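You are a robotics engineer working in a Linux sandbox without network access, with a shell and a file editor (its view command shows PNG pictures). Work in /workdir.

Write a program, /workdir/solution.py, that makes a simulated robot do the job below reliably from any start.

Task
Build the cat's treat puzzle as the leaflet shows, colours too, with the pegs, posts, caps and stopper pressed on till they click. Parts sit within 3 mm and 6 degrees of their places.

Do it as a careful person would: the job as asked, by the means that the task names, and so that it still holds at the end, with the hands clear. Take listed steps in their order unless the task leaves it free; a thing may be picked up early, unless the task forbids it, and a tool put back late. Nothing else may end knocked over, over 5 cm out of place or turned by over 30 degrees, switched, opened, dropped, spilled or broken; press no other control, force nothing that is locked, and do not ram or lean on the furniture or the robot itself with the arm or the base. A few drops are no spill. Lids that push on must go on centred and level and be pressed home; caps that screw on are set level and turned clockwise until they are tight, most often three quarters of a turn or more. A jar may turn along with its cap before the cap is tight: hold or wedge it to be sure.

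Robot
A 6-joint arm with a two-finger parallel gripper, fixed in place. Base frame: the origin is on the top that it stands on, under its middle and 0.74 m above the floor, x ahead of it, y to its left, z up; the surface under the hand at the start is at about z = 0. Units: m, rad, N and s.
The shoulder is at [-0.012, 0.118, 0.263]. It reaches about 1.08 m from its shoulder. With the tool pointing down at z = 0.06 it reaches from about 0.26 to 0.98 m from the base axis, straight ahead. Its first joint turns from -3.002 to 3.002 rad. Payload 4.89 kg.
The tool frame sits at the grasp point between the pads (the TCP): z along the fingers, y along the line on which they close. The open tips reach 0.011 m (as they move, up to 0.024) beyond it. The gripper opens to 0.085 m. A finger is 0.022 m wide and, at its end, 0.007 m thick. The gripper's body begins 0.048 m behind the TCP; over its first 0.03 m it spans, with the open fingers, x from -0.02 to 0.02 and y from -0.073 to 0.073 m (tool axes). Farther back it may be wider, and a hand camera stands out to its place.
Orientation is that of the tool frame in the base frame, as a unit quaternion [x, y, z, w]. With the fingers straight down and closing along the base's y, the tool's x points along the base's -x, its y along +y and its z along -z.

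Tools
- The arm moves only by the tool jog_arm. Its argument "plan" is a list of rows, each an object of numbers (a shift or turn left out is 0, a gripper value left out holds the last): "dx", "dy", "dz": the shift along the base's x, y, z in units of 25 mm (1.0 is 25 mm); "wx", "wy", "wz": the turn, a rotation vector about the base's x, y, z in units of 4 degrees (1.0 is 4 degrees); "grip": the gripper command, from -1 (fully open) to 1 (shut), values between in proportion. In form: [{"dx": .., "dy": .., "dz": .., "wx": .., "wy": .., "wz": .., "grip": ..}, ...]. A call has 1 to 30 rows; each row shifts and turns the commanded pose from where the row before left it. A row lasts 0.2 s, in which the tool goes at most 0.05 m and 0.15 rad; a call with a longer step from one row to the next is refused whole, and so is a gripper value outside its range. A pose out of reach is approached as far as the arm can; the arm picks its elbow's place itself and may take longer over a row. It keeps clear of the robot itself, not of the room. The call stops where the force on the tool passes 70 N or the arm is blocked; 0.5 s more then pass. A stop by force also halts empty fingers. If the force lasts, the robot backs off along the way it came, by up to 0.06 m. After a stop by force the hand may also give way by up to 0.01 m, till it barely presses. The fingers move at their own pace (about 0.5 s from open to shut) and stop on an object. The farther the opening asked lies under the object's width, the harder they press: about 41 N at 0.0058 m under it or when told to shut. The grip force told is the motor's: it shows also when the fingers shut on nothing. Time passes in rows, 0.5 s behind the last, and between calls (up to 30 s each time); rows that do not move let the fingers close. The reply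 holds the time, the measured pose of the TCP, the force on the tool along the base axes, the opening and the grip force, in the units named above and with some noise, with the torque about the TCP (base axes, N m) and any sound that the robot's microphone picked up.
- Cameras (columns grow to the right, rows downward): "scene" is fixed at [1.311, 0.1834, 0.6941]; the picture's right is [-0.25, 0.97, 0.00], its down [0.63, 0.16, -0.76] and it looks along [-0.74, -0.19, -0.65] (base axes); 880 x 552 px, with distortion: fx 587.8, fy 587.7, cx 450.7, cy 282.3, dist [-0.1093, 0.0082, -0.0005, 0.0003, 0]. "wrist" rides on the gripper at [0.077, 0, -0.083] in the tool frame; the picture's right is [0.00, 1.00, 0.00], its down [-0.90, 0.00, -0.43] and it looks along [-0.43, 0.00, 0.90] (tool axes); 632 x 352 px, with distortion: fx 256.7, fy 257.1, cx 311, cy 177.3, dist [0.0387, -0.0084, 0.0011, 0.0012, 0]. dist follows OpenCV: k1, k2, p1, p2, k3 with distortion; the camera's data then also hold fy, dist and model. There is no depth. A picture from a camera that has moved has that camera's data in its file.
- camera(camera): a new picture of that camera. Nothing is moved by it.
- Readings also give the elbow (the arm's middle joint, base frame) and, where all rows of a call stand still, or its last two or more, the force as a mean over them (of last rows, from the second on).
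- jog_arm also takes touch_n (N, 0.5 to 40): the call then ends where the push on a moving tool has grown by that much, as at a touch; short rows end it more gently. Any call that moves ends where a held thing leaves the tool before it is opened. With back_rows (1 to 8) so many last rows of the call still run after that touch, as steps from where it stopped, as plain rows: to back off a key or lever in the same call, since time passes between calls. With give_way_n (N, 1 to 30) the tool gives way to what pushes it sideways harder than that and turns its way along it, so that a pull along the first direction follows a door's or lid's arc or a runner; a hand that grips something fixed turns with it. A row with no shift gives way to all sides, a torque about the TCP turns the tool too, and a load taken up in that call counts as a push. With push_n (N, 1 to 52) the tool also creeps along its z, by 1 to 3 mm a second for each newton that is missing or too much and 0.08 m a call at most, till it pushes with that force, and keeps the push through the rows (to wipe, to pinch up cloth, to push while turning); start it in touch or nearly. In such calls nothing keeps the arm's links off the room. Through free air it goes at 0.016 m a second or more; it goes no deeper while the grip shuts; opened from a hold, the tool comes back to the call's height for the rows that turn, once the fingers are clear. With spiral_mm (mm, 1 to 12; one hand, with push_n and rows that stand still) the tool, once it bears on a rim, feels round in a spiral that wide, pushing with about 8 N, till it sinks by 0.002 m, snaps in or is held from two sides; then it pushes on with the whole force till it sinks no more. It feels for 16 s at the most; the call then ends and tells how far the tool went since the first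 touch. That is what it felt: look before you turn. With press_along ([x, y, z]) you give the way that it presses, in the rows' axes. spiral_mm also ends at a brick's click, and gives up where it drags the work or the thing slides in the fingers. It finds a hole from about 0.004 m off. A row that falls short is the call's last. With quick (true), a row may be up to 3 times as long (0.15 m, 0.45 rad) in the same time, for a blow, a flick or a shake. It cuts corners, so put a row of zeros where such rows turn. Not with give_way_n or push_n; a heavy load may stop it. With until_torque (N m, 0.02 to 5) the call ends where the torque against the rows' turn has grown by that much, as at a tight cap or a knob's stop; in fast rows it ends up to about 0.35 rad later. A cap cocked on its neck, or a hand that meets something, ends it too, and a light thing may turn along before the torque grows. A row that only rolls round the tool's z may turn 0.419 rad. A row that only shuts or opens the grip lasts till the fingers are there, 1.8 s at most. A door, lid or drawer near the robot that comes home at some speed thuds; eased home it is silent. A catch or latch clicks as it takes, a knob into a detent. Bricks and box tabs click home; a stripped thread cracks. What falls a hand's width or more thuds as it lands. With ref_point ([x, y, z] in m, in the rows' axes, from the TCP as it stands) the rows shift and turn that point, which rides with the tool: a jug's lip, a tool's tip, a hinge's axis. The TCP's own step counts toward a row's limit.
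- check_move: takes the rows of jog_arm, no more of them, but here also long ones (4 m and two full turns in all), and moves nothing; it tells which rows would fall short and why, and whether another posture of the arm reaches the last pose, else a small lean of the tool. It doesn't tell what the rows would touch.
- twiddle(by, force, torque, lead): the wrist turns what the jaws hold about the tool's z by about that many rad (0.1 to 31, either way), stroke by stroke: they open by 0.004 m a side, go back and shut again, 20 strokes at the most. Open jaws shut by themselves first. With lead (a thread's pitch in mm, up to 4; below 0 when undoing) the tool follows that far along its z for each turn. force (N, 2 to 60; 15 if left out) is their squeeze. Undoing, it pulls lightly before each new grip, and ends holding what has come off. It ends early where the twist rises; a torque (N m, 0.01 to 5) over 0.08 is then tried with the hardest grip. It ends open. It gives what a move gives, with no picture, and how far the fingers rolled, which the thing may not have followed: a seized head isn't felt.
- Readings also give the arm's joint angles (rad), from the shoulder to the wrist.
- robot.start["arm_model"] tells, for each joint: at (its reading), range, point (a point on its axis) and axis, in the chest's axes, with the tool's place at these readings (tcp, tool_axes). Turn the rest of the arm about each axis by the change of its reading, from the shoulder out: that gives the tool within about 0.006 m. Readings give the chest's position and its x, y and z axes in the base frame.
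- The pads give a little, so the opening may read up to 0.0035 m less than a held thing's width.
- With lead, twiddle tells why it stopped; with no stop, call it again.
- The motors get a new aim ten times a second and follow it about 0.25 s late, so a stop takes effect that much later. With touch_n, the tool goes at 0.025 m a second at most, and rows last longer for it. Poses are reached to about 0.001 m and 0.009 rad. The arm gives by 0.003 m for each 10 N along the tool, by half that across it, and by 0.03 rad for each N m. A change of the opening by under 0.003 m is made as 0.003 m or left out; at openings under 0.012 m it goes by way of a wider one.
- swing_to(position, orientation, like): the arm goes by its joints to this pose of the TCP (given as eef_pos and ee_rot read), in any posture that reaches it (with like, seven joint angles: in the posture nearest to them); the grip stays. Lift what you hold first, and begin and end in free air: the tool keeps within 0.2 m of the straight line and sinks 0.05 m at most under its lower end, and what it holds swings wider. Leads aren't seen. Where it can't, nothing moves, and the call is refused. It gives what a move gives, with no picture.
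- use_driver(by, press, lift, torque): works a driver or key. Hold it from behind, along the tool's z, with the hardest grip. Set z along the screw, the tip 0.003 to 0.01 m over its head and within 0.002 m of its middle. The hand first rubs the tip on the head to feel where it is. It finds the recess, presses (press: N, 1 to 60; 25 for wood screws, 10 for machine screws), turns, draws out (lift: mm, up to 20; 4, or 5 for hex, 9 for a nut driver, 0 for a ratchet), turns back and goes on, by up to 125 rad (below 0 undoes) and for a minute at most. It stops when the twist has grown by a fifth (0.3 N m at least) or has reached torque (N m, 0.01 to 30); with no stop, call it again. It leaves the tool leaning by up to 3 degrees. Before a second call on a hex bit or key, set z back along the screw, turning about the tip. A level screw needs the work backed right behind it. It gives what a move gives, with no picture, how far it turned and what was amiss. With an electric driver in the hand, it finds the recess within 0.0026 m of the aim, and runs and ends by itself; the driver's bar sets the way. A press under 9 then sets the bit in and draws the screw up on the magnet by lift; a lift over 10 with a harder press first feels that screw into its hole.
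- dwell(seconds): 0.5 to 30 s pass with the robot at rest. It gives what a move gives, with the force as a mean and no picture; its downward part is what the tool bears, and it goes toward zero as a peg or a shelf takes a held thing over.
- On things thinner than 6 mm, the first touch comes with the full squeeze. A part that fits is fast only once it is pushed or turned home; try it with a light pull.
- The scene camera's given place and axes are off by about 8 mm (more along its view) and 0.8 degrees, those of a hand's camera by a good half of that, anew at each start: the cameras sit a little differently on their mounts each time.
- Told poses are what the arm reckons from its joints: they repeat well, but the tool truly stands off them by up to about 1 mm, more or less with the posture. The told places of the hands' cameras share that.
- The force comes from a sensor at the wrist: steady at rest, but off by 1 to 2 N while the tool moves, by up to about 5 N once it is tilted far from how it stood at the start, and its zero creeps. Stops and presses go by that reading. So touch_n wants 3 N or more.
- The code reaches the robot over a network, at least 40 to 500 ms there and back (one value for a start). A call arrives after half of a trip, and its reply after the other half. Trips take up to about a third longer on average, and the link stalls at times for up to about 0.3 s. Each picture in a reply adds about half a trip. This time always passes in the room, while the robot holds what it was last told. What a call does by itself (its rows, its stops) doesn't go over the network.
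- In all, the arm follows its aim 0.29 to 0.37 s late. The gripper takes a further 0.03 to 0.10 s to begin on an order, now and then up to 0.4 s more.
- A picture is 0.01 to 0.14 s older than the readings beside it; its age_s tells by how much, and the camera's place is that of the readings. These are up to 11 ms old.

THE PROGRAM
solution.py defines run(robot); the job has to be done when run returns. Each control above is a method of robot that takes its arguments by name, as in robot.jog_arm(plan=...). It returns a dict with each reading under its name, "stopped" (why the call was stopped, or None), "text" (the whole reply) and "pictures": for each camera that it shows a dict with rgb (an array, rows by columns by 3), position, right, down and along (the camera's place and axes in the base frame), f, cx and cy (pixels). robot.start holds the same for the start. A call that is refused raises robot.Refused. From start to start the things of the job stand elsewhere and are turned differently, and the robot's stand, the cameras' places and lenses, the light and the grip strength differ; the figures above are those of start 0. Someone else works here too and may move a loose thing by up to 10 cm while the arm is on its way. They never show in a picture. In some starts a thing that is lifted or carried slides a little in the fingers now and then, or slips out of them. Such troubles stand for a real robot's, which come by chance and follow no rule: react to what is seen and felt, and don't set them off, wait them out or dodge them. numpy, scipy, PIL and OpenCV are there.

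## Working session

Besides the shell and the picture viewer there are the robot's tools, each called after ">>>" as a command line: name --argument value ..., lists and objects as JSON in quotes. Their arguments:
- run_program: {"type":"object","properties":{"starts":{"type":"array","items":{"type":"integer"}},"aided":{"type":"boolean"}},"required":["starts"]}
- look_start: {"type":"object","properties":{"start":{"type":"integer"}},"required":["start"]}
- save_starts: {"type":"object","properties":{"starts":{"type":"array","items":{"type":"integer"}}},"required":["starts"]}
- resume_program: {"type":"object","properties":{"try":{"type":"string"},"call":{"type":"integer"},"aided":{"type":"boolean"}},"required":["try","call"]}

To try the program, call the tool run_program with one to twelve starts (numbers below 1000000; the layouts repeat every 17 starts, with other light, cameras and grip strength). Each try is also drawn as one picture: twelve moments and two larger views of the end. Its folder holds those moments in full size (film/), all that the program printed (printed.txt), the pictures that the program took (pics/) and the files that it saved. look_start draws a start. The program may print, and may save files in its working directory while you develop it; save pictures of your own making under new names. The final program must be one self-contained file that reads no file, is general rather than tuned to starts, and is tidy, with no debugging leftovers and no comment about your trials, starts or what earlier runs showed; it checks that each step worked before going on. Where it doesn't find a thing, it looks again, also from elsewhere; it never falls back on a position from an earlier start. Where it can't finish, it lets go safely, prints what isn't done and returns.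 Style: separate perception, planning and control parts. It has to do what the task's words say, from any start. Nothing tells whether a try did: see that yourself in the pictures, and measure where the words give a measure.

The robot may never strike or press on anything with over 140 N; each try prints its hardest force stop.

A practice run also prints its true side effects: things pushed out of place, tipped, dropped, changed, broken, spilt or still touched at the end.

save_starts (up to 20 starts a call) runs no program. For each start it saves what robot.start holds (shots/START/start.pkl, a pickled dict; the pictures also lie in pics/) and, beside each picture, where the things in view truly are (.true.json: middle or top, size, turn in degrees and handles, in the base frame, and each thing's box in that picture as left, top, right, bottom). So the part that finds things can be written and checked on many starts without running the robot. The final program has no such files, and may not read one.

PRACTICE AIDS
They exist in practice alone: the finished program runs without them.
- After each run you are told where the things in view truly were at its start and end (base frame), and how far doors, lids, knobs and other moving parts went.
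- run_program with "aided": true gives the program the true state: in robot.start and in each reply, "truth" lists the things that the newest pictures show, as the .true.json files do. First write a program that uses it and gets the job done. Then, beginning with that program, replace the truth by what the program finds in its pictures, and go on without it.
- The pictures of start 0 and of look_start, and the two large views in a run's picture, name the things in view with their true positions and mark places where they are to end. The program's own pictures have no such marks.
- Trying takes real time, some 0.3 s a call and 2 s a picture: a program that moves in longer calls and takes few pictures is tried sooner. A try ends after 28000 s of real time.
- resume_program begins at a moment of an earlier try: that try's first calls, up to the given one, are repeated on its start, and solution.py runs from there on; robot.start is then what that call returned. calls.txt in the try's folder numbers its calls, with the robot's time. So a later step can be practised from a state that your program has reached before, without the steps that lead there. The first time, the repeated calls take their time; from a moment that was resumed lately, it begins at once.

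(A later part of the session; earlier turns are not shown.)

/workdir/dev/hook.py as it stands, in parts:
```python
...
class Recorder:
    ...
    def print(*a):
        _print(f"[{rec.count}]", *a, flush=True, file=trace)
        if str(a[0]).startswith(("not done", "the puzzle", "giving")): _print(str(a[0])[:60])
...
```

```bash
cd /workdir && cat dev/lib.py dev/hook.py dev/t_checks.py dev/x2.py dev/build.sh; cat /tmp/t.py
```

```text
import glob,pickle,json,sys,time,os
for _f in sorted(glob.glob('/workdir/src/*.py')): exec(compile(open(_f).read(),_f,'exec'))
np.set_printoptions(suppress=True,linewidth=160,precision=2)
def draw(view,things,k=1,others=()):
    im=cv2.resize(view.rgb[:,:,::-1],None,fx=k,fy=k,interpolation=cv2.INTER_CUBIC)
    for t in things:
        P,tg,w=t.shape.visible_edges(to_local(t.pose,view.eye));P,uv,n=projected(view,t.pose,P,tg)
        if not len(P): continue
        ok=view.unhidden(P,[o for o in others if o is not t])
        for q,ww in zip(uv[ok],w[ok]): cv2.circle(im,(int((q[0]+.5)*k),int((q[1]+.5)*k)),0 if k<2 else 1,(255,0,255) if ww==1 else (255,255,0),-1)
    return im
def grid(ims,cols,out='/workdir/dev/z.png'):
    h=max(i.shape[0] for i in ims);w=max(i.shape[1] for i in ims)
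    ims=[np.pad(i,((0,h-i.shape[0]),(0,w-i.shape[1]),(0,0))) for i in ims]
    while len(ims)%cols: ims.append(np.zeros_like(ims[0]))
    cv2.imwrite(out,np.vstack([np.hstack(ims[i:i+cols]) for i in range(0,len(ims),cols)]))
def label(im,s):
    im=np.ascontiguousarray(im);cv2.putText(im,str(s),(3,13),0,0.45,(0,0,0),3);cv2.putText(im,str(s),(3,13),0,0.45,(255,255,255),1);return im
def truth(s): return json.load(open(f'/workdir/shots/{s%17}/pics/000_scene.true.json'))['things']
def load_log(path):
    out=[]
    for p in sorted(glob.glob(path+'/log*.pkl')) if os.path.isdir(path) else [path]:
        with open(p,'rb') as f:
            while True:
                try: out.append(pickle.load(f))
                except Exception: break
    return out
def decoded(reply):
    return {**reply,'pictures':{c:{**p,'rgb':cv2.imdecode(p['rgb'],1)} for c,p in reply['pictures'].items()}}
class EndOfLog(BaseException): pass
class Replay:
    class Refused(Exception): pass
    def __init__(s,path,until=None): s.log=load_log(path)[:until]; s.start=decoded(s.log[0][2]); s.count=0
    def __getattr__(s,name):
        def call(**a):
            s.count+=1
            if s.count>=len(s.log) or s.log[s.count][0]!=name: raise EndOfLog(f'{s.count} {name}')
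            r=s.log[s.count][2]
            if isinstance(r,str): raise s.Refused(r)
            return decoded(r)
        return call
def rundir(n): return glob.glob(f'/workdir/runs/{int(n):03d}_*')[0]
NAMES={'treat cup':CUP,'red cup cover':COVERS['red'],'yellow cup cover':COVERS['yellow'],'blue cup cover':COVERS['blue'],'wavy fence':FENCE,'treat tube':TUBE,'tall peg':PEGS['orange'],'short peg':PEGS['teal'],'forked post':POST,'tube stopper':STOPPER,'post cap':CAP}
def log_views(L,cam,which='wrist'):
    out=[];r0=L[0][2]
    for i,(n,a,r) in enumerate(L):
        if isinstance(r,str): continue
        if 'eef_pos' in r: r0=r
        if n=='camera' and which in r['pictures']:
            T=pose(r0['eef_pos'],Rotation.from_quat(r0['ee_rot']).as_matrix())
            v=View(decoded(r)['pictures'][which],cam,*((T,round(r0['width'],4)) if which=='wrist' else ()));v.call=i;v.truth=r.get('truth');out.append(v)
    return out
def merged_truth(L):
    out=[]
    for n,a,r in L:
        for t in (r.get('truth') or []) if isinstance(r,dict) else []:
            if not any(o['name']==t['name'] and np.linalg.norm(np.subtract(o['centre'],t['centre']))<.004 for o in out): out.append(t)
    return out
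def load_set(run):
    L=load_log(run);cam=Camera();cam.mount,P=pickle.load(open(run+'/set.pkl','rb'));cam.calibrated=True
    return log_views(L,cam),[Thing(s,p) for s,p in zip((BOARD,LEAFLET,TRAY,TRAY),P)],[t for t in merged_truth(L) if t['name'] in NAMES]
def crops(p,V,others=(),text='',n=4,size=200,dots=True):
    out=[]
    for v in views_of(p.centre,V,n):
        c=v.project(p.centre);h=max(p.shape.radius*1.4,.03)*v.K[0,0]/to_local(v.pose,p.centre)[2];k=size/2/h
        M=np.array([[k,0,size/2-k*c[0]],[0,k,size/2-k*c[1]]]);im=cv2.warpAffine(v.rgb[:,:,::-1].copy(),M,(size,size),flags=cv2.INTER_CUBIC)
        P,tg,w=p.shape.visible_edges(to_local(p.pose,v.eye));P,uv,_=projected(v,p.pose,P,tg);ok=v.unhidden(P,others)
        for q,ww in zip(uv[ok]@M[:,:2].T+M[:,2],w[ok]):
            if dots: cv2.circle(im,(int(round(q[0])),int(round(q[1]))),1,(255,0,255) if ww==1 else (255,255,0),-1)
        out.append(im)
    out+=[np.zeros((size,size,3),np.uint8)]*(n-len(out));out[0]=label(out[0],text);return out


import pickle, time, traceback
class Recorder:
    def __init__(self, robot):
        self.robot, self.Refused, self.start = robot, robot.Refused, robot.start
        self.file, self.count, self.waited, self.t0 = open("log00.pkl", "wb"), 0, 0.0, time.time()
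        self.save("start", {}, robot.start)
    def save(self, name, args, reply):
        if isinstance(reply, dict):
            reply = dict(reply)
            reply["pictures"] = {c: {**p, "rgb": cv2.imencode(".png", p["rgb"], [cv2.IMWRITE_PNG_COMPRESSION, 1])[1]} for c, p in (reply.get("pictures") or {}).items()}
        pickle.dump((name, args, reply), self.file); self.file.flush()
        if self.file.tell() > 30e6:
            self.file = open("log%02d.pkl" % (int(self.file.name[3:5]) + 1), "wb")
    def __getattr__(self, name):
        def call(**args):
            t = time.time(); self.count += 1
            try:
                reply = getattr(self.robot, name)(**args)
            except self.robot.Refused as e:
                self.save(name, args, "refused " + str(e)); print("REFUSED", name, e); raise
            self.waited += time.time() - t
            self.save(name, args, reply)
            return reply
        return call
_run, _print = run, print
def run(robot):
    global print
    rec = Recorder(robot)
    trace = open("trace.txt", "w")
    def print(*a):
        _print(f"[{rec.count}]", *a, flush=True, file=trace)
        if str(a[0]).startswith(("not done", "the puzzle", "giving")): _print(str(a[0])[:60])
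    np.set_printoptions(suppress=True, linewidth=160, precision=2)
    try:
        _run(rec)
    except Exception:
        _print(traceback.format_exc()[-500:]); _print(traceback.format_exc(), file=trace, flush=True)
    _print(f"calls {rec.count} real {time.time()-rec.t0:.0f}s waited {rec.waited:.0f}s began {time.strftime('%H:%M:%S', time.gmtime(rec.t0))}")
exec(open('/workdir/dev/lib.py').read())
import re,collections
C=pickle.load(open('runs/018_start3/checks.pkl','rb'))
r0=pickle.load(open('shots/3/start.pkl','rb'));arm=Arm(r0['arm_model'],np.array(r0['chest position']))
if __name__=='__main__' and 't_checks' in sys.argv[0]:
    print(collections.Counter(re.sub(r'[-\d.]+','#',c[2]['text'])[:330] for c in C).most_common(12))
    print([c[2] for c in C if c[2].get('would fall short')][:2])

import pickle
def run(robot):
    table, hand = Table(), Hand(robot)
    pilot = Pilot(hand, table)
    table.leaflet = Thing(LEAFLET, flat_pose(0.443, -0.309, 0, 2 * DEG))
    hand.follow([glide(hand.tool, shifted(hand.tool, Z * 0.15))])
    pilot.go([pose((0.09, -0.40, 0.3), tool_rotation(-90 * DEG))])
    hand.set_opening(0.046)
    out = []
    rng = np.random.default_rng(0)
    room = pilot.room()
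    for k in range(700):
        p = np.array([0.09, -0.318, 0.02]) if k < 300 else np.array([rng.uniform(-0.05, 0.3), rng.uniform(-0.42, -0.26), 0.02])
        yaw = rng.uniform(-np.pi, np.pi); a = rng.uniform(0, 7); lean = rng.choice([0, 15, 30, 45]) * DEG * np.array([np.cos(a), np.sin(a), 0])
        T = pose(p, tool_rotation(yaw, lean))
        if not hand.arm.solve([T])[0][0]: continue
        top = shifted(T, Z * 0.22)
        way = glide(hand.tool, top, laps_between(hand.arm, hand.tool, top))
        way = [way[j] for j in np.unique(np.linspace(0, len(way) - 1, 12).round().astype(int))]
        down = [shifted(T, Z * h) for h in np.arange(0.2, -0.001, -0.0125)]
        try: r = robot.check_move(plan=hand._rows([way + down]))
        except robot.Refused as e: r = dict(text='refused ' + str(e))
        out.append((T, len(way), {k: v for k, v in r.items() if k != 'pictures'}, hand.tool))
    pickle.dump(out, open('checks.pkl', 'wb'))
    print(len(out), hand.reply['joint angles'])
cd /workdir
if [ $# -eq 0 ]; then cat src/*.py | grep -v '# DEV$' > solution.py; else cat src/*.py > solution.py; fi
for h in "$@"; do cat dev/$h.py >> solution.py; done
python -c "import ast;ast.parse(open('/workdir/solution.py').read())" && wc -l solution.py
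exec(open('/workdir/dev/t_checks.py').read())
P,lab=[],[]
for T,n,r,T0 in C:
    if 'refused' in r['text']: continue
    s=r.get('would fall short') or ''
    bad=set(map(int,re.findall(r'\d+',s.split('(')[0])))
    top=shifted(T,Z*.22);way=glide(T0,top,laps_between(arm,T0,top));way=[way[j] for j in np.unique(np.linspace(0,len(way)-1,12).round().astype(int))]
    way+=[shifted(T,Z*h) for h in np.arange(.2,-.001,-.0125)]
    for k,W in enumerate(way,1):
        if k<min(bad|{99}): P.append(W);lab.append(1)
        elif k-1 not in bad and "robot's body" in s and k==min(bad): P.append(W);lab.append(0)
P,lab=np.array(P),np.array(lab);print(len(lab),(lab==0).sum())
fine,J,B=arm.solve(P)
F={}
for nm,sl in (('upper',slice(0,12)),('fore',slice(12,22)),('w1',slice(22,27)),('w2',slice(27,31)),('w3',slice(31,35))):
    F['pole_'+nm]=(np.linalg.norm(B[:,sl,:2]-POLE,axis=2)-B[:,sl,3]-POLE_RADIUS).min(axis=1)
    if nm!='upper':
        for i,(lo,hi) in enumerate(STAND): F['st%d_%s'%(i,nm)]=(box_distance(B[:,sl,:3],lo,hi)-B[:,sl,3]).min(axis=1)
H=hand_cloud(.046)@P[:,:3,:3].transpose(0,2,1)+P[:,None,:3,3]
for i,(lo,hi) in enumerate(STAND): F['hand%d'%i]=box_distance(H,lo,hi).min(axis=1)
F['room']=Room(arm,[]).arm_room(P);F['pan']=J[:,0]+2;F['elbow']=2.8-J[:,2]
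for k,v in F.items(): print(k,'ok min %.3f p1 %.3f'%(v[lab==1].min(),np.percentile(v[lab==1],1)),'bad',np.percentile(v[lab==0],[0,10,50,90]).round(3),'bad below okmin',(v[lab==0]<v[lab==1].min()+.003).sum())
pickle.dump((P,lab,F,J,B),open('/tmp/ck.pkl','wb'))
```

```bash
cd /workdir && export OMP_NUM_THREADS=1 && python /tmp/t.py 2>&1 | tail -30; cat > /tmp/t2.py <<'E'
import pickle,numpy as np
np.set_printoptions(suppress=True,linewidth=200,precision=3)
P,lab,F,J,B=pickle.load(open('/tmp/ck.pkl','rb'))
keys=['pole_upper','pole_fore','pole_w1','st0_fore','st0_w1','st0_w2','st0_w3','hand0','hand2','room','elbow']
print(keys)
idx=np.flatnonzero(lab==0)
rng=np.random.default_rng(0)
for i in idx[rng.permutation(len(idx))[:40]]:
    print(np.array([F[k][i] for k in keys]),J[i,:4].round(2),P[i,2,3].round(2))
E
python /tmp/t2.py
```

```text
8199 236
pole_upper ok min 0.140 p1 0.153 bad [0.14 0.22 0.23 0.23] bad below okmin 2
pole_fore ok min -0.001 p1 0.013 bad [-0.    0.01  0.03  0.03] bad below okmin 5
st0_fore ok min 0.016 p1 0.077 bad [0.   0.25 0.37 0.38] bad below okmin 4
st1_fore ok min -0.022 p1 -0.006 bad [-0.02 -0.    0.01  0.01] bad below okmin 3
st2_fore ok min 0.014 p1 0.049 bad [0.01 0.19 0.21 0.22] bad below okmin 4
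pole_w1 ok min -0.007 p1 0.002 bad [-0.01  0.01  0.02  0.04] bad below okmin 4
st0_w1 ok min 0.020 p1 0.081 bad [0.01 0.24 0.38 0.39] bad below okmin 4
st1_w1 ok min -0.022 p1 -0.012 bad [-0.03 -0.01 -0.    0.02] bad below okmin 9
st2_w1 ok min 0.016 p1 0.054 bad [0.01 0.2  0.22 0.24] bad below okmin 2
pole_w2 ok min 0.147 p1 0.160 bad [0.13 0.15 0.16 0.17] bad below okmin 19
st0_w2 ok min 0.006 p1 0.091 bad [-0.01  0.26  0.38  0.39] bad below okmin 1
st1_w2 ok min 0.128 p1 0.141 bad [0.11 0.13 0.14 0.14] bad below okmin 26
st2_w2 ok min 0.037 p1 0.068 bad [0.04 0.22 0.24 0.26] bad below okmin 1
pole_w3 ok min 0.147 p1 0.164 bad [0.15 0.19 0.2  0.21] bad below okmin 1
st0_w3 ok min 0.023 p1 0.069 bad [0.02 0.19 0.33 0.34] bad below okmin 1
st1_w3 ok min 0.125 p1 0.145 bad [0.12 0.17 0.18 0.19] bad below okmin 1
st2_w3 ok min 0.120 p1 0.173 bad [0.12 0.28 0.3  0.31] bad below okmin 2
hand0 ok min -0.018 p1 0.007 bad [-0.02  0.11  0.2   0.22] bad below okmin 2
hand1 ok min 0.051 p1 0.093 bad [0.05 0.13 0.15 0.17] bad below okmin 1
hand2 ok min 0.127 p1 0.147 bad [0.14 0.21 0.23 0.24] bad below okmin 0
room ok min -1.000 p1 -0.015 bad [-1.   -0.01 -0.01  0.01] bad below okmin 6
pan ok min 0.007 p1 0.071 bad [0.01 0.09 0.13 0.15] bad below okmin 1
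elbow ok min 0.020 p1 0.100 bad [0.01 0.55 0.61 0.66] bad below okmin 5
['pole_upper', 'pole_fore', 'pole_w1', 'st0_fore', 'st0_w1', 'st0_w2', 'st0_w3', 'hand0', 'hand2', 'room', 'elbow']
[ 0.228  0.028  0.013  0.368  0.372  0.373  0.32   0.189  0.239 -0.011  0.573] [-1.85 -0.26  2.23  1.96] 0.28
[ 0.228  0.029  0.018  0.372  0.376  0.377  0.325  0.204  0.218 -0.004  0.597] [-1.85 -0.24  2.2   1.95] 0.28
[0.148 0.017 0.119 0.23  0.229 0.252 0.179 0.049 0.219 0.017 0.68 ] [-1.9   0.37  2.12  1.7 ] 0.11
[0.148 0.008 0.107 0.247 0.246 0.264 0.189 0.053 0.213 0.008 0.68 ] [-1.95  0.3   2.12  1.64] 0.13
[ 0.227  0.027  0.011  0.366  0.37   0.371  0.317  0.197  0.211 -0.013  0.565] [-1.86 -0.27  2.24  1.97] 0.28
[ 0.222  0.015  0.004  0.376  0.379  0.38   0.331  0.215  0.226 -0.015  0.603] [-1.92 -0.25  2.2   1.95] 0.29
[0.225 0.022 0.035 0.389 0.393 0.398 0.34  0.212 0.239 0.019 0.69 ] [-1.88 -0.18  2.11  1.82] 0.29
[ 0.223  0.019  0.01   0.377  0.38   0.382  0.333  0.209  0.231 -0.009  0.614] [-1.9  -0.24  2.19  1.95] 0.29
[ 0.224  0.02   0.009  0.378  0.382  0.383  0.332  0.217  0.226 -0.012  0.608] [-1.89 -0.25  2.19  1.94] 0.29
[ 0.227  0.026  0.007  0.362  0.366  0.367  0.312  0.188  0.205 -0.017  0.546] [-1.86 -0.28  2.25  1.97] 0.28
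[ 0.228  0.028  0.015  0.37   0.374  0.375  0.323  0.198  0.219 -0.008  0.582] [-1.85 -0.26  2.22  1.96] 0.28
[ 0.224  0.058  0.033  0.16   0.164  0.149  0.179  0.141  0.203 -1.     0.017] [-1.76  0.04  2.78  3.52] 0.21
[0.144 0.001 0.096 0.242 0.241 0.258 0.185 0.061 0.231 0.001 0.662] [-1.98  0.29  2.14  1.65] 0.13
[0.224 0.02  0.02  0.381 0.385 0.387 0.339 0.224 0.239 0.003 0.646] [-1.89 -0.21  2.15  1.92] 0.29
[ 0.225  0.023  0.014  0.38   0.384  0.385  0.335  0.216  0.227 -0.006  0.619] [-1.88 -0.24  2.18  1.94] 0.29
[0.226 0.024 0.022 0.383 0.387 0.39  0.337 0.215 0.232 0.003 0.644] [-1.88 -0.22  2.16  1.89] 0.29
[ 0.225  0.023  0.014  0.381  0.385  0.387  0.332  0.21   0.223 -0.007  0.621] [-1.88 -0.24  2.18  1.9 ] 0.29
[ 0.256  0.098  0.07   0.182  0.186  0.179  0.185  0.102  0.139 -1.     0.008] [-1.49 -0.13  2.79  3.23] 0.22
[0.226 0.024 0.024 0.379 0.383 0.385 0.339 0.217 0.242 0.006 0.641] [-1.87 -0.21  2.16  1.95] 0.29
[ 0.227  0.027  0.011  0.366  0.37   0.371  0.317  0.194  0.211 -0.013  0.565] [-1.86 -0.27  2.24  1.97] 0.28
[ 0.224  0.022  0.014  0.379  0.383  0.383  0.34   0.226  0.237 -0.005  0.623] [-1.89 -0.23  2.18  1.97] 0.29
[ 0.226  0.026  0.016  0.378  0.382  0.383  0.333  0.214  0.226 -0.005  0.614] [-1.87 -0.24  2.19  1.94] 0.29
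[0.227 0.026 0.024 0.384 0.388 0.389 0.342 0.223 0.236 0.004 0.644] [-1.86 -0.22  2.16  1.93] 0.3
[ 0.227  0.027  0.009  0.352  0.356  0.352  0.322  0.211  0.239 -0.014  0.531] [-1.86 -0.26  2.27  2.17] 0.28
[ 0.227  0.027  0.011  0.366  0.37   0.371  0.317  0.196  0.211 -0.013  0.565] [-1.86 -0.27  2.24  1.97] 0.28
[ 0.222  0.015 -0.005  0.367  0.371  0.372  0.316  0.196  0.21  -0.028  0.557] [-1.92 -0.28  2.24  1.94] 0.28
[ 0.226  0.025  0.014  0.367  0.371  0.37   0.332  0.224  0.233 -0.008  0.589] [-1.87 -0.24  2.21  2.06] 0.29
[0.227 0.028 0.024 0.381 0.385 0.387 0.335 0.211 0.23  0.003 0.635] [-1.86 -0.22  2.17  1.91] 0.29
[ 0.228  0.028  0.013  0.368  0.372  0.373  0.32   0.191  0.235 -0.01   0.574] [-1.85 -0.26  2.23  1.96] 0.28
[0.226 0.025 0.024 0.386 0.389 0.392 0.341 0.22  0.236 0.006 0.653] [-1.87 -0.22  2.15  1.9 ] 0.29
[ 0.227  0.028  0.017  0.373  0.376  0.377  0.327  0.203  0.226 -0.005  0.599] [-1.86 -0.24  2.2   1.96] 0.29
[ 0.227  0.026  0.016  0.371  0.374  0.375  0.326  0.201  0.231 -0.005  0.598] [-1.87 -0.24  2.2   1.97] 0.28
[ 0.228  0.028  0.012  0.367  0.371  0.372  0.319  0.189  0.233 -0.011  0.57 ] [-1.86 -0.26  2.23  1.97] 0.28
[0.224 0.021 0.036 0.389 0.392 0.4   0.334 0.198 0.246 0.021 0.696] [-1.89 -0.17  2.1   1.77] 0.29
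[0.226 0.025 0.027 0.385 0.389 0.393 0.334 0.208 0.229 0.008 0.655] [-1.87 -0.21  2.14  1.85] 0.29
[0.226 0.023 0.034 0.382 0.385 0.392 0.326 0.192 0.229 0.018 0.671] [-1.87 -0.17  2.13  1.78] 0.28
[0.227 0.027 0.027 0.382 0.385 0.388 0.337 0.216 0.233 0.007 0.645] [-1.86 -0.21  2.15  1.91] 0.29
[ 0.226  0.024  0.014  0.377  0.381  0.382  0.331  0.207  0.229 -0.007  0.608] [-1.87 -0.25  2.19  1.94] 0.29
[ 0.144  0.021  0.003  0.089  0.093  0.081  0.103  0.063  0.228 -0.008  0.071] [-1.88  0.51  2.73  3.74] 0.08
[ 0.227  0.027  0.008  0.364  0.368  0.368  0.314  0.188  0.21  -0.015  0.553] [-1.86 -0.27  2.25  1.97] 0.28
```

```bash
cd /workdir && grep -n "short peg\|setback\|pick w\|grip\|not done" runs/017_start3/trace.txt | tail -60 | cut -c1-170
```

```text
358:[1030]   take short peg tilt 90 [  89.12 -317.14    9.3 ]
359:[1039] setback: there is no clear way for the arm
361:[1050]       refit short peg 0.79 176 [ 0.59 -0.25  0.  ] tilt 90.0
362:[1050]   take short peg tilt 90 [  89.71 -317.38    9.3 ]
363:[1060]    pick w 40.0 open 50 cost 14.5 lean 30 to None
365:[1066]       grip 0.0 [0.09 0.01 0.01] [ 0.14 -0.02 23.52]
366:[1067] setback: the fingers did not get hold of the short peg
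368:[1078]       refit short peg 0.69 182 [-0.29  0.4   0.01] tilt 90.0
369:[1078]   take short peg tilt 90 [  89.42 -316.99    9.31]
370:[1096] setback: there is no clear way for the arm
372:[1106]       refit short peg 0.78 178 [ 0.06 -0.54 -0.22] tilt 90.0
373:[1106]   take short peg tilt 90 [  89.48 -317.53    9.1 ]
374:[1115] setback: there is no clear way for the arm
376:[1126]       refit short peg 0.75 184 [-0.1   0.16  0.1 ] tilt 90.0
377:[1126]   take short peg tilt 90 [  89.38 -317.36    9.2 ]
378:[1133] setback: there is no clear way for the arm
380:[1144]       refit short peg 0.71 195 [-0.08  0.13  0.2 ] tilt 90.0
381:[1144]   take short peg tilt 90 [  89.3  -317.23    9.4 ]
382:[1152] setback: there is no clear way for the arm
384:[1163]       refit short peg 0.7 192 [ 0.05 -0.12  0.01] tilt 90.0
385:[1163]   take short peg tilt 90 [  89.35 -317.35    9.41]
386:[1174]    pick w 40.0 open 46 cost 16.7 lean 30 to None
388:[1181]       grip 0.0 [ 0.01  0.02 -0.23] [-0.36  0.15 28.61]
389:[1182] setback: the fingers did not get hold of the short peg
391:[1194]       refit short peg 0.75 194 [0.17 0.15 0.01] tilt 90.0
392:[1194]   take short peg tilt 90 [  89.52 -317.2     9.42]
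393:[1203]    pick w 40.0 open 46 cost 16.7 lean 30 to None
395:[1210]       grip 0.0 [ 0.27  0.22 -0.13] [ 0.19 -0.23 28.8 ]
396:[1211] setback: the fingers did not get hold of the short peg
404:[1232]       refit short peg 0.71 178 [ 0.1  -0.03 -0.1 ] tilt 90.0
405:[1232]   take short peg tilt 90 [  89.62 -317.23    9.32]
406:[1241] setback: there is no clear way for the arm
408:[1252]       refit short peg 0.77 176 [0.42 0.12 0.07] tilt 90.0
409:[1252]   take short peg tilt 90 [  90.04 -317.11    9.39]
410:[1261]    pick w 40.0 open 46 cost 15.2 lean 30 to None
412:[1266]       grip 0.0 [ 0.15  0.13 -0.23] [ 0.05  0.45 26.03]
413:[1267] setback: the fingers did not get hold of the short peg
415:[1278]       refit short peg 0.74 182 [-0.54  0.02 -0.08] tilt 90.0
416:[1278]   take short peg tilt 90 [  89.5  -317.09    9.31]
417:[1286]    pick w 40.0 open 46 cost 16.7 lean 30 to None
419:[1294]       grip 0.0 [ 0.07 -0.25  0.01] [ 0.72 -0.12 28.21]
420:[1295] setback: the fingers did not get hold of the short peg
422:[1307]       refit short peg 0.76 195 [ 0.06 -0.07  0.09] tilt 90.0
423:[1307]   take short peg tilt 90 [  89.56 -317.16    9.4 ]
424:[1315] setback: there is no clear way for the arm
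426:[1326]       refit short peg 0.77 174 [ 0.35 -0.05 -0.03] tilt 90.0
427:[1326]   take short peg tilt 90 [  89.91 -317.22    9.37]
428:[1335]    pick w 40.0 open 50 cost 14.5 lean 30 to None
430:[1341]       grip 0.0 [-0.21  0.2  -0.11] [-0.01 -0.52 24.15]
431:[1342] setback: the fingers did not get hold of the short peg
433:[1353]       refit short peg 0.69 184 [-0.47  0.1  -0.05] tilt 90.0
434:[1353]   take short peg tilt 90 [  89.45 -317.12    9.32]
435:[1369] setback: there is no clear way for the arm
437:[1379]       refit short peg 0.77 178 [ 0.06 -0.3  -0.  ] tilt 90.0
438:[1379]   take short peg tilt 90 [  89.51 -317.41    9.32]
439:[1390] setback: there is no clear way for the arm
441:[1401]       refit short peg 0.7 184 [ 0.01 -0.02 -0.12] tilt 90.0
442:[1401]   take short peg tilt 90 [  89.52 -317.43    9.21]
443:[1408] setback: there is no clear way for the arm
450:[1418] not done: the short peg at (-46, -76) mm on the board
```

```bash
cd /workdir && ls runs/017_start9 runs/017_start9/pics | head -20; ls runs/017_start9/pics | wc -l; grep -n "cap" runs/017_start9/trace.txt | cut -c1-150 | head -50; awk '/ grip /{print $NF}' runs/01[67]_*/trace.txt | tr -d ']' | sort -n | awk '{a[NR]=$1} END{print a[1],a[int(NR*.05)],a[int(NR/2)],a[int(NR*.9)],a[int(NR*.95)],a[NR-10],a[NR-9],a[NR-8],NR}'; df -h /workdir | tail -1
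```

```text
runs/017_start9:
calls.txt
film.png
printed.txt
solution.py
trace.txt
0
8:[42]    parts [('cap', 0.74, 90), ('short peg', 0.8, 90), ('tall peg', 0.58, 93)] missing []
57:[142]       refit cap 0.7 229 [-0.11 -0.16 -0.01] tilt 90.0
58:[142]   take cap tilt 90 [ 663.17 -398.41    9.41]
69:[167] setback: the cap did not go into its place
77:[174] setback: the cap did not go into its place
84:[184] setback: the cap did not go into its place
90:[205]       refit cap 0.86 131 [0.31 0.13 0.49] tilt 0.0
91:[205]   take cap tilt 0 [ 774.12 -354.84   24.35]
105:[240]       refit cap 0.7 280 [-0.48 -0.57 -0.01] tilt 180.0
106:[240]   take cap tilt 180 [ 726.78 -388.08   23.87]
115:[272]       refit cap 0.75 218 [-1.21  0.   -1.34] tilt 90.0
116:[272]   take cap tilt 90 [ 777.38 -351.13   26.96]
127:[293] setback: the cap did not go into its place
135:[312] setback: the cap did not go into its place
142:[325] setback: the cap did not go into its place
148:[350]       refit cap 0.76 279 [-0.24  0.36 -2.59] tilt 180.0
149:[350]   take cap tilt 180 [ 729.94 -348.09   23.68]
158:[389]       refit cap 0.77 265 [-0.66  0.62  0.84] tilt 90.0
159:[389]   take cap tilt 90 [ 786.61 -380.9    26.89]
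-1.17 -0.53 0.08 0.72 0.91 1.29 1.41 3.11 421
/dev/vda        252G  1.9G   80G   3% /ls: cannot access 'runs/017_start9/pics': No such file or directory
ls: cannot access 'runs/017_start9/pics': No such file or directory
```

```bash
cd /workdir && cat dev/sub.py && ls -d runs/012_* && cat dev/show_caps.py | head -30 && cat dev/t_cap.py | head -40 && cat dev/t_rand.py && cat dev/capture.py
```

```text
def sub(path, old, new, count=1):
    path='/workdir/src/'+path
    s=open(path).read()
    assert s.count(old)==count, (path, old[:70], s.count(old))
    open(path,'w').write(s.replace(old,new))
def between(path, start, end, new):
    path='/workdir/src/'+path
    s=open(path).read()
    assert s.count(start)==1, (path, start, s.count(start))
    i=s.index(start); j=s.index(end,i+len(start)) if end else len(s)
    open(path,'w').write(s[:i]+new+s[j:])
runs/012_start0
runs/012_start1
runs/012_start10
runs/012_start12
runs/012_start13
runs/012_start15
runs/012_start16
runs/012_start2
runs/012_start4
runs/012_start6
runs/012_start7
runs/012_start9
exec(open('/workdir/dev/lib.py').read())
ims=[]
for a in sys.argv[1:]:
    run_,calls=a.split(':');calls=[int(c) for c in calls.split(',')]
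    L=load_log(run_);caps=pickle.load(open(run_+'/loads.pkl','rb'))
    SH={s.name:s for s in KIT}
    cam=Camera();cam.mount=caps[0]['mount'];cam.gains=caps[0]['gains'];cam.calibrated=True
    V={v.call:v for v in log_views(L[:max(calls)+1],cam)}
    for c in caps:
        if c['call'] not in calls: continue
        v=V[c['call']];s=SH[c['shape']];k=2.2
        im=cv2.resize(v.rgb[:,:,::-1],None,fx=k,fy=k,interpolation=cv2.INTER_CUBIC)
        im=(255*(im/255.)**0.6).astype(np.uint8)
        t=Thing(s,v.tool@c['prior']);u,w=v.project(t.centre)*k
        crop=lambda im:im[max(int(w-160),0):int(w+160),int(u-160):int(u+160)].copy()
        
        P,tg,ww=s.visible_edges(to_local(t.pose,v.eye));P,uv,n=projected(v,t.pose,P,tg)
        for q in uv: cv2.circle(im,(int((q[0]+.5)*k),int((q[1]+.5)*k)),1,(255,0,255),-1)
        ims.append(label(crop(im),f"{c['call']} {c['shape']} {c['score']:.2f}"))
grid(ims,5)
exec(open('/workdir/dev/lib.py').read())
def shapes(): return {s.name:s for s in (*KIT,BOARD,TRAY,LEAFLET)}
def table_from(st):
    SH=shapes();tb=Table();sl=[Thing(SH[n],p) for n,p in st['slabs']];tb.board,tb.leaflet,tb.trays=sl[0],sl[1],sl[2:]
    tb.loose=[Thing(SH[n],p,s) for n,p,s in st['loose']]
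    steps=leaflet_steps(['red','yellow','blue'],['orange','teal','orange','teal','orange','teal']);tb.places=[p for s in steps for p in s]
    tb.seated=[p for n,s in st['seated'] for p in tb.places if p.shape.name==n and p.spot==s]
    return tb
def cases(runs,name,most=400):
    out=[]
    for run_ in runs:
        if not os.path.exists(run_+'/states.pkl'): continue
        S=pickle.load(open(run_+'/states.pkl','rb'));L=load_log(run_)[:most]
        cam=Camera();cam.mount,cam.gains,cam.calibrated=S[0]['mount'],S[0]['gains'],True
        V=log_views(L,cam)
        for a,b in zip(S[::2],S[1::2]):
            if a['part'] and a['part'][0]==name and b['call']<most:
                out.append((run_[-7:]+':%d'%b['call'],a,b,[v for v in V if a['call']<v.call<=b['call']]))
    return out
def cap_variant(w,l,h,crease,pw=12.6,pl=30.6):
    block = Prism(rectangle(w, l), (13.4-h)/2, (13.4+h)/2, pocket=Prism(rectangle(pw, pl), -9, 10))
    return PartShape("cap", (19, 37, 13.4), "black", [block], CAP.pinches, False, (0, 25, 90, 180), crease=crease)
if __name__=='__main__' and sys.argv[0].endswith('t_cap.py'):
    C=cases(sorted(glob.glob('runs/016_start*')),'cap')
    pickle.dump(None,open('/dev/null','wb'))
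    ims=[]
    for tag,a,b,V in C:
        p=Thing(CAP,b['part'][1]);ims+=crops(p,V,text=tag+' %d'%(p.tilt/DEG),n=2,size=160,dots=False)
    grid(ims,10);print(len(C))
exec(open('/workdir/dev/t_cap.py').read().split("def cases")[0])
rng=np.random.default_rng(int(sys.argv[1]));N=int(sys.argv[2]);names=sys.argv[3:]
SH=shapes()
RESTS={'post':[rot(Y*np.pi/2),rot(Y*np.pi/2),rot(X*np.pi/2)],'tube':[rot(X*np.pi/2)@rot(Z*a*DEG) for a in (0,17)],'cap':[np.eye(3),rot(Y*np.pi),rot(Y*np.pi/2)],
 'stopper':[np.eye(3),rot(Y*np.pi),rot(Y*65*DEG)],'cup':[np.eye(3),rot(Y*np.pi),rot(Y*np.pi/2)],'red cover':[np.eye(3),rot(Y*np.pi),rot(Y*135*DEG)],
 'fence':[rot(X*np.pi/2),rot(-X*np.pi/2),np.eye(3)],'tall peg':[rot(Y*93.4*DEG)],'short peg':[rot(Y*np.pi/2)]}
runs=[r for r in sorted(glob.glob('runs/016_*')) if '15' not in r[-2:]]
ST={r:pickle.load(open(r+'/states.pkl','rb')) for r in runs}
r0=pickle.load(open('runs/012_start7/log.pkl','rb'))[2];arm=Arm(r0['arm_model'],np.array(r0['chest position']))
for name in names:
    shape=SH[name];res=[]
    while len(res)<N:
        run_=runs[rng.integers(len(runs))];sts=[s for s in ST[run_] if s['tag']=='after' and s['part'][0]==name]
        if not sts: continue
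        st=sts[rng.integers(len(sts))];tb=table_from(st)
        own=[t for t in tb.loose if t.shape is shape and np.allclose(t.pose,st['part'][1])]
        if not own: continue
        tb.loose.remove(own[0])
        todo=[p for p in tb.places if p.shape is shape and p not in tb.seated]
        goal=tb.home(todo[rng.integers(len(todo))]).centre
        for _ in range(50):
            c=own[0].centre+rng.uniform(0,1)*(goal-own[0].centre)+rng.normal(0,.035,3)
            R=rot(Z*rng.uniform(0,7))@RESTS[name][rng.integers(len(RESTS[name]))]
            g=tb.ground(c[None])[0];part=Thing(shape,pose(np.r_[c[:2],g]-R@shape.centre*(1,1,0)-Z*shape.lowest(R),R));sk=apply(part.pose,shape.skin)
            if min(t.distance(sk+Z*.001).min() for t in tb.parts+tb.slabs)>0: break
        else: continue
        room=Room(arm,tb.parts+tb.slabs);t0=time.time();chain=[];cur=part
        for hop in range(5):
            s=next(plan_pickups(room,st['tool'],cur,home_goals(tb,cur,todo)),None)
            if s: chain.append('home(%.1f)'%s.cost);break
            spots=[]
            for tr in sorted(tb.trays,key=lambda t:np.linalg.norm(t.centre-cur.centre)):
                P=apply(tr.pose, lattice(TRAY.high * (-1, -1, 1) + (0.045, 0.045, 0), TRAY.high - (0.045, 0.045, 0), 0.01))
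                rm=np.min([t.distance(P + 0.02 * Z) for t in tb.parts]+[np.full(len(P),.1)],axis=0);ch=[]
                for k in np.argsort(-rm):
                    if rm[k]>.035 and all(np.linalg.norm(P[k]-q)>.05 for q in ch): ch.append(P[k])
                spots+=ch[:3] if len(spots)<2 else []
            s=next(plan_pickups(room,st['tool'],cur,parking_goals(shape,spots,cur.tilt+10*DEG)),None)
            if not s: chain.append('NONE');break
            load=Thing(shape,inverse(s.tool)@s.part.pose);c0=s.cost;s=plan_parkings(room,s.tool,load,s.pinch,spots,home_goals(tb,cur,todo))[0]
            T=s.goal.pose;up=T[2,:3];rest=shape.nearest_rest(up);chain.append('park %d/%g w%g (%.1f %.1f)'%(round(angle_between(up,Z)/DEG),round(s.goal.cost,1),s.pinch.width,c0,s.cost))
            if angle_between(up,Z)<60*DEG: rest=Z
            if name in('cap','cup','tube') or angle_between(up,Z)<60*DEG: T=pose(T[:3,3],T[:3,:3]@swing(rest,up));T[2,3]=.018-shape.lowest(T[:3,:3])
            cur=Thing(shape,T)
        res.append(chain)
        if not chain[-1].startswith('home'): pickle.dump((name,st,part.pose,cur.pose,[p.spot for p in todo],spots),open('/tmp/case_%s_%d.pkl'%(name.replace(' ',''),len(res)),'wb'))
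        if not chain[-1].startswith('home') or os.environ.get('ALL'): print(name,len(res),run_[-2:],'tilt',round(part.tilt/DEG),'at',to_local(tb.board.pose,part.centre)*1e3,chain,'%.0fs'%(time.time()-t0),flush=True)
    print('==',name,'ok',sum(c[-1].startswith('home') for c in res),'of',N,'hops',np.bincount([len(c) for c in res]),flush=True)
# replay a run with the src it was made with; saves in-hand fits and table states
import sys,pickle,os
src=sys.argv[2]
exec(open('/workdir/dev/lib.py').read().replace("/workdir/src/*.py",src+"/*.py"))
run_=sys.argv[1]
rob=Replay(run_,int(sys.argv[3]) if len(sys.argv)>3 else None)
caps=[];states=[]
_fl=fit_load
def fit_load(load,view):
    r=_fl(load,view)
    caps.append(dict(call=rob.count,shape=load.shape.name,prior=load.pose,post=r.pose,score=r.score,mount=view.camera.mount,gains=view.camera.gains,pinch=b.pilot.pinch.width,board=b.table.board.pose))
    return r
def state(tag,part=None):
    t=b.table
    states.append(dict(call=rob.count,tag=tag,part=part and (part.shape.name,part.pose),loose=[(p.shape.name,p.pose,p.score) for p in t.loose],seated=[(p.shape.name,p.spot) for p in t.seated],slabs=[(s.shape.name,s.pose) for s in t.slabs],mount=b.hand.wrist_camera.mount,gains=b.hand.wrist_camera.gains,tool=b.hand.tool))
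_ex=Surveyor.examine
def examine(self,part):
    state('before',part);r=_ex(self,part);state('after',part);return r
Surveyor.examine=examine
print=lambda *a,**k:None
b=Builder(rob)
try: b.build()
except EndOfLog as e: sys.stdout.write('end %s\n'%e)
state('end')
pickle.dump(caps,open(run_+'/loads.pkl','wb'));pickle.dump(states,open(run_+'/states.pkl','wb'))
sys.stdout.write('%s %d caps, count %d\n'%(run_,len(caps),rob.count))
```

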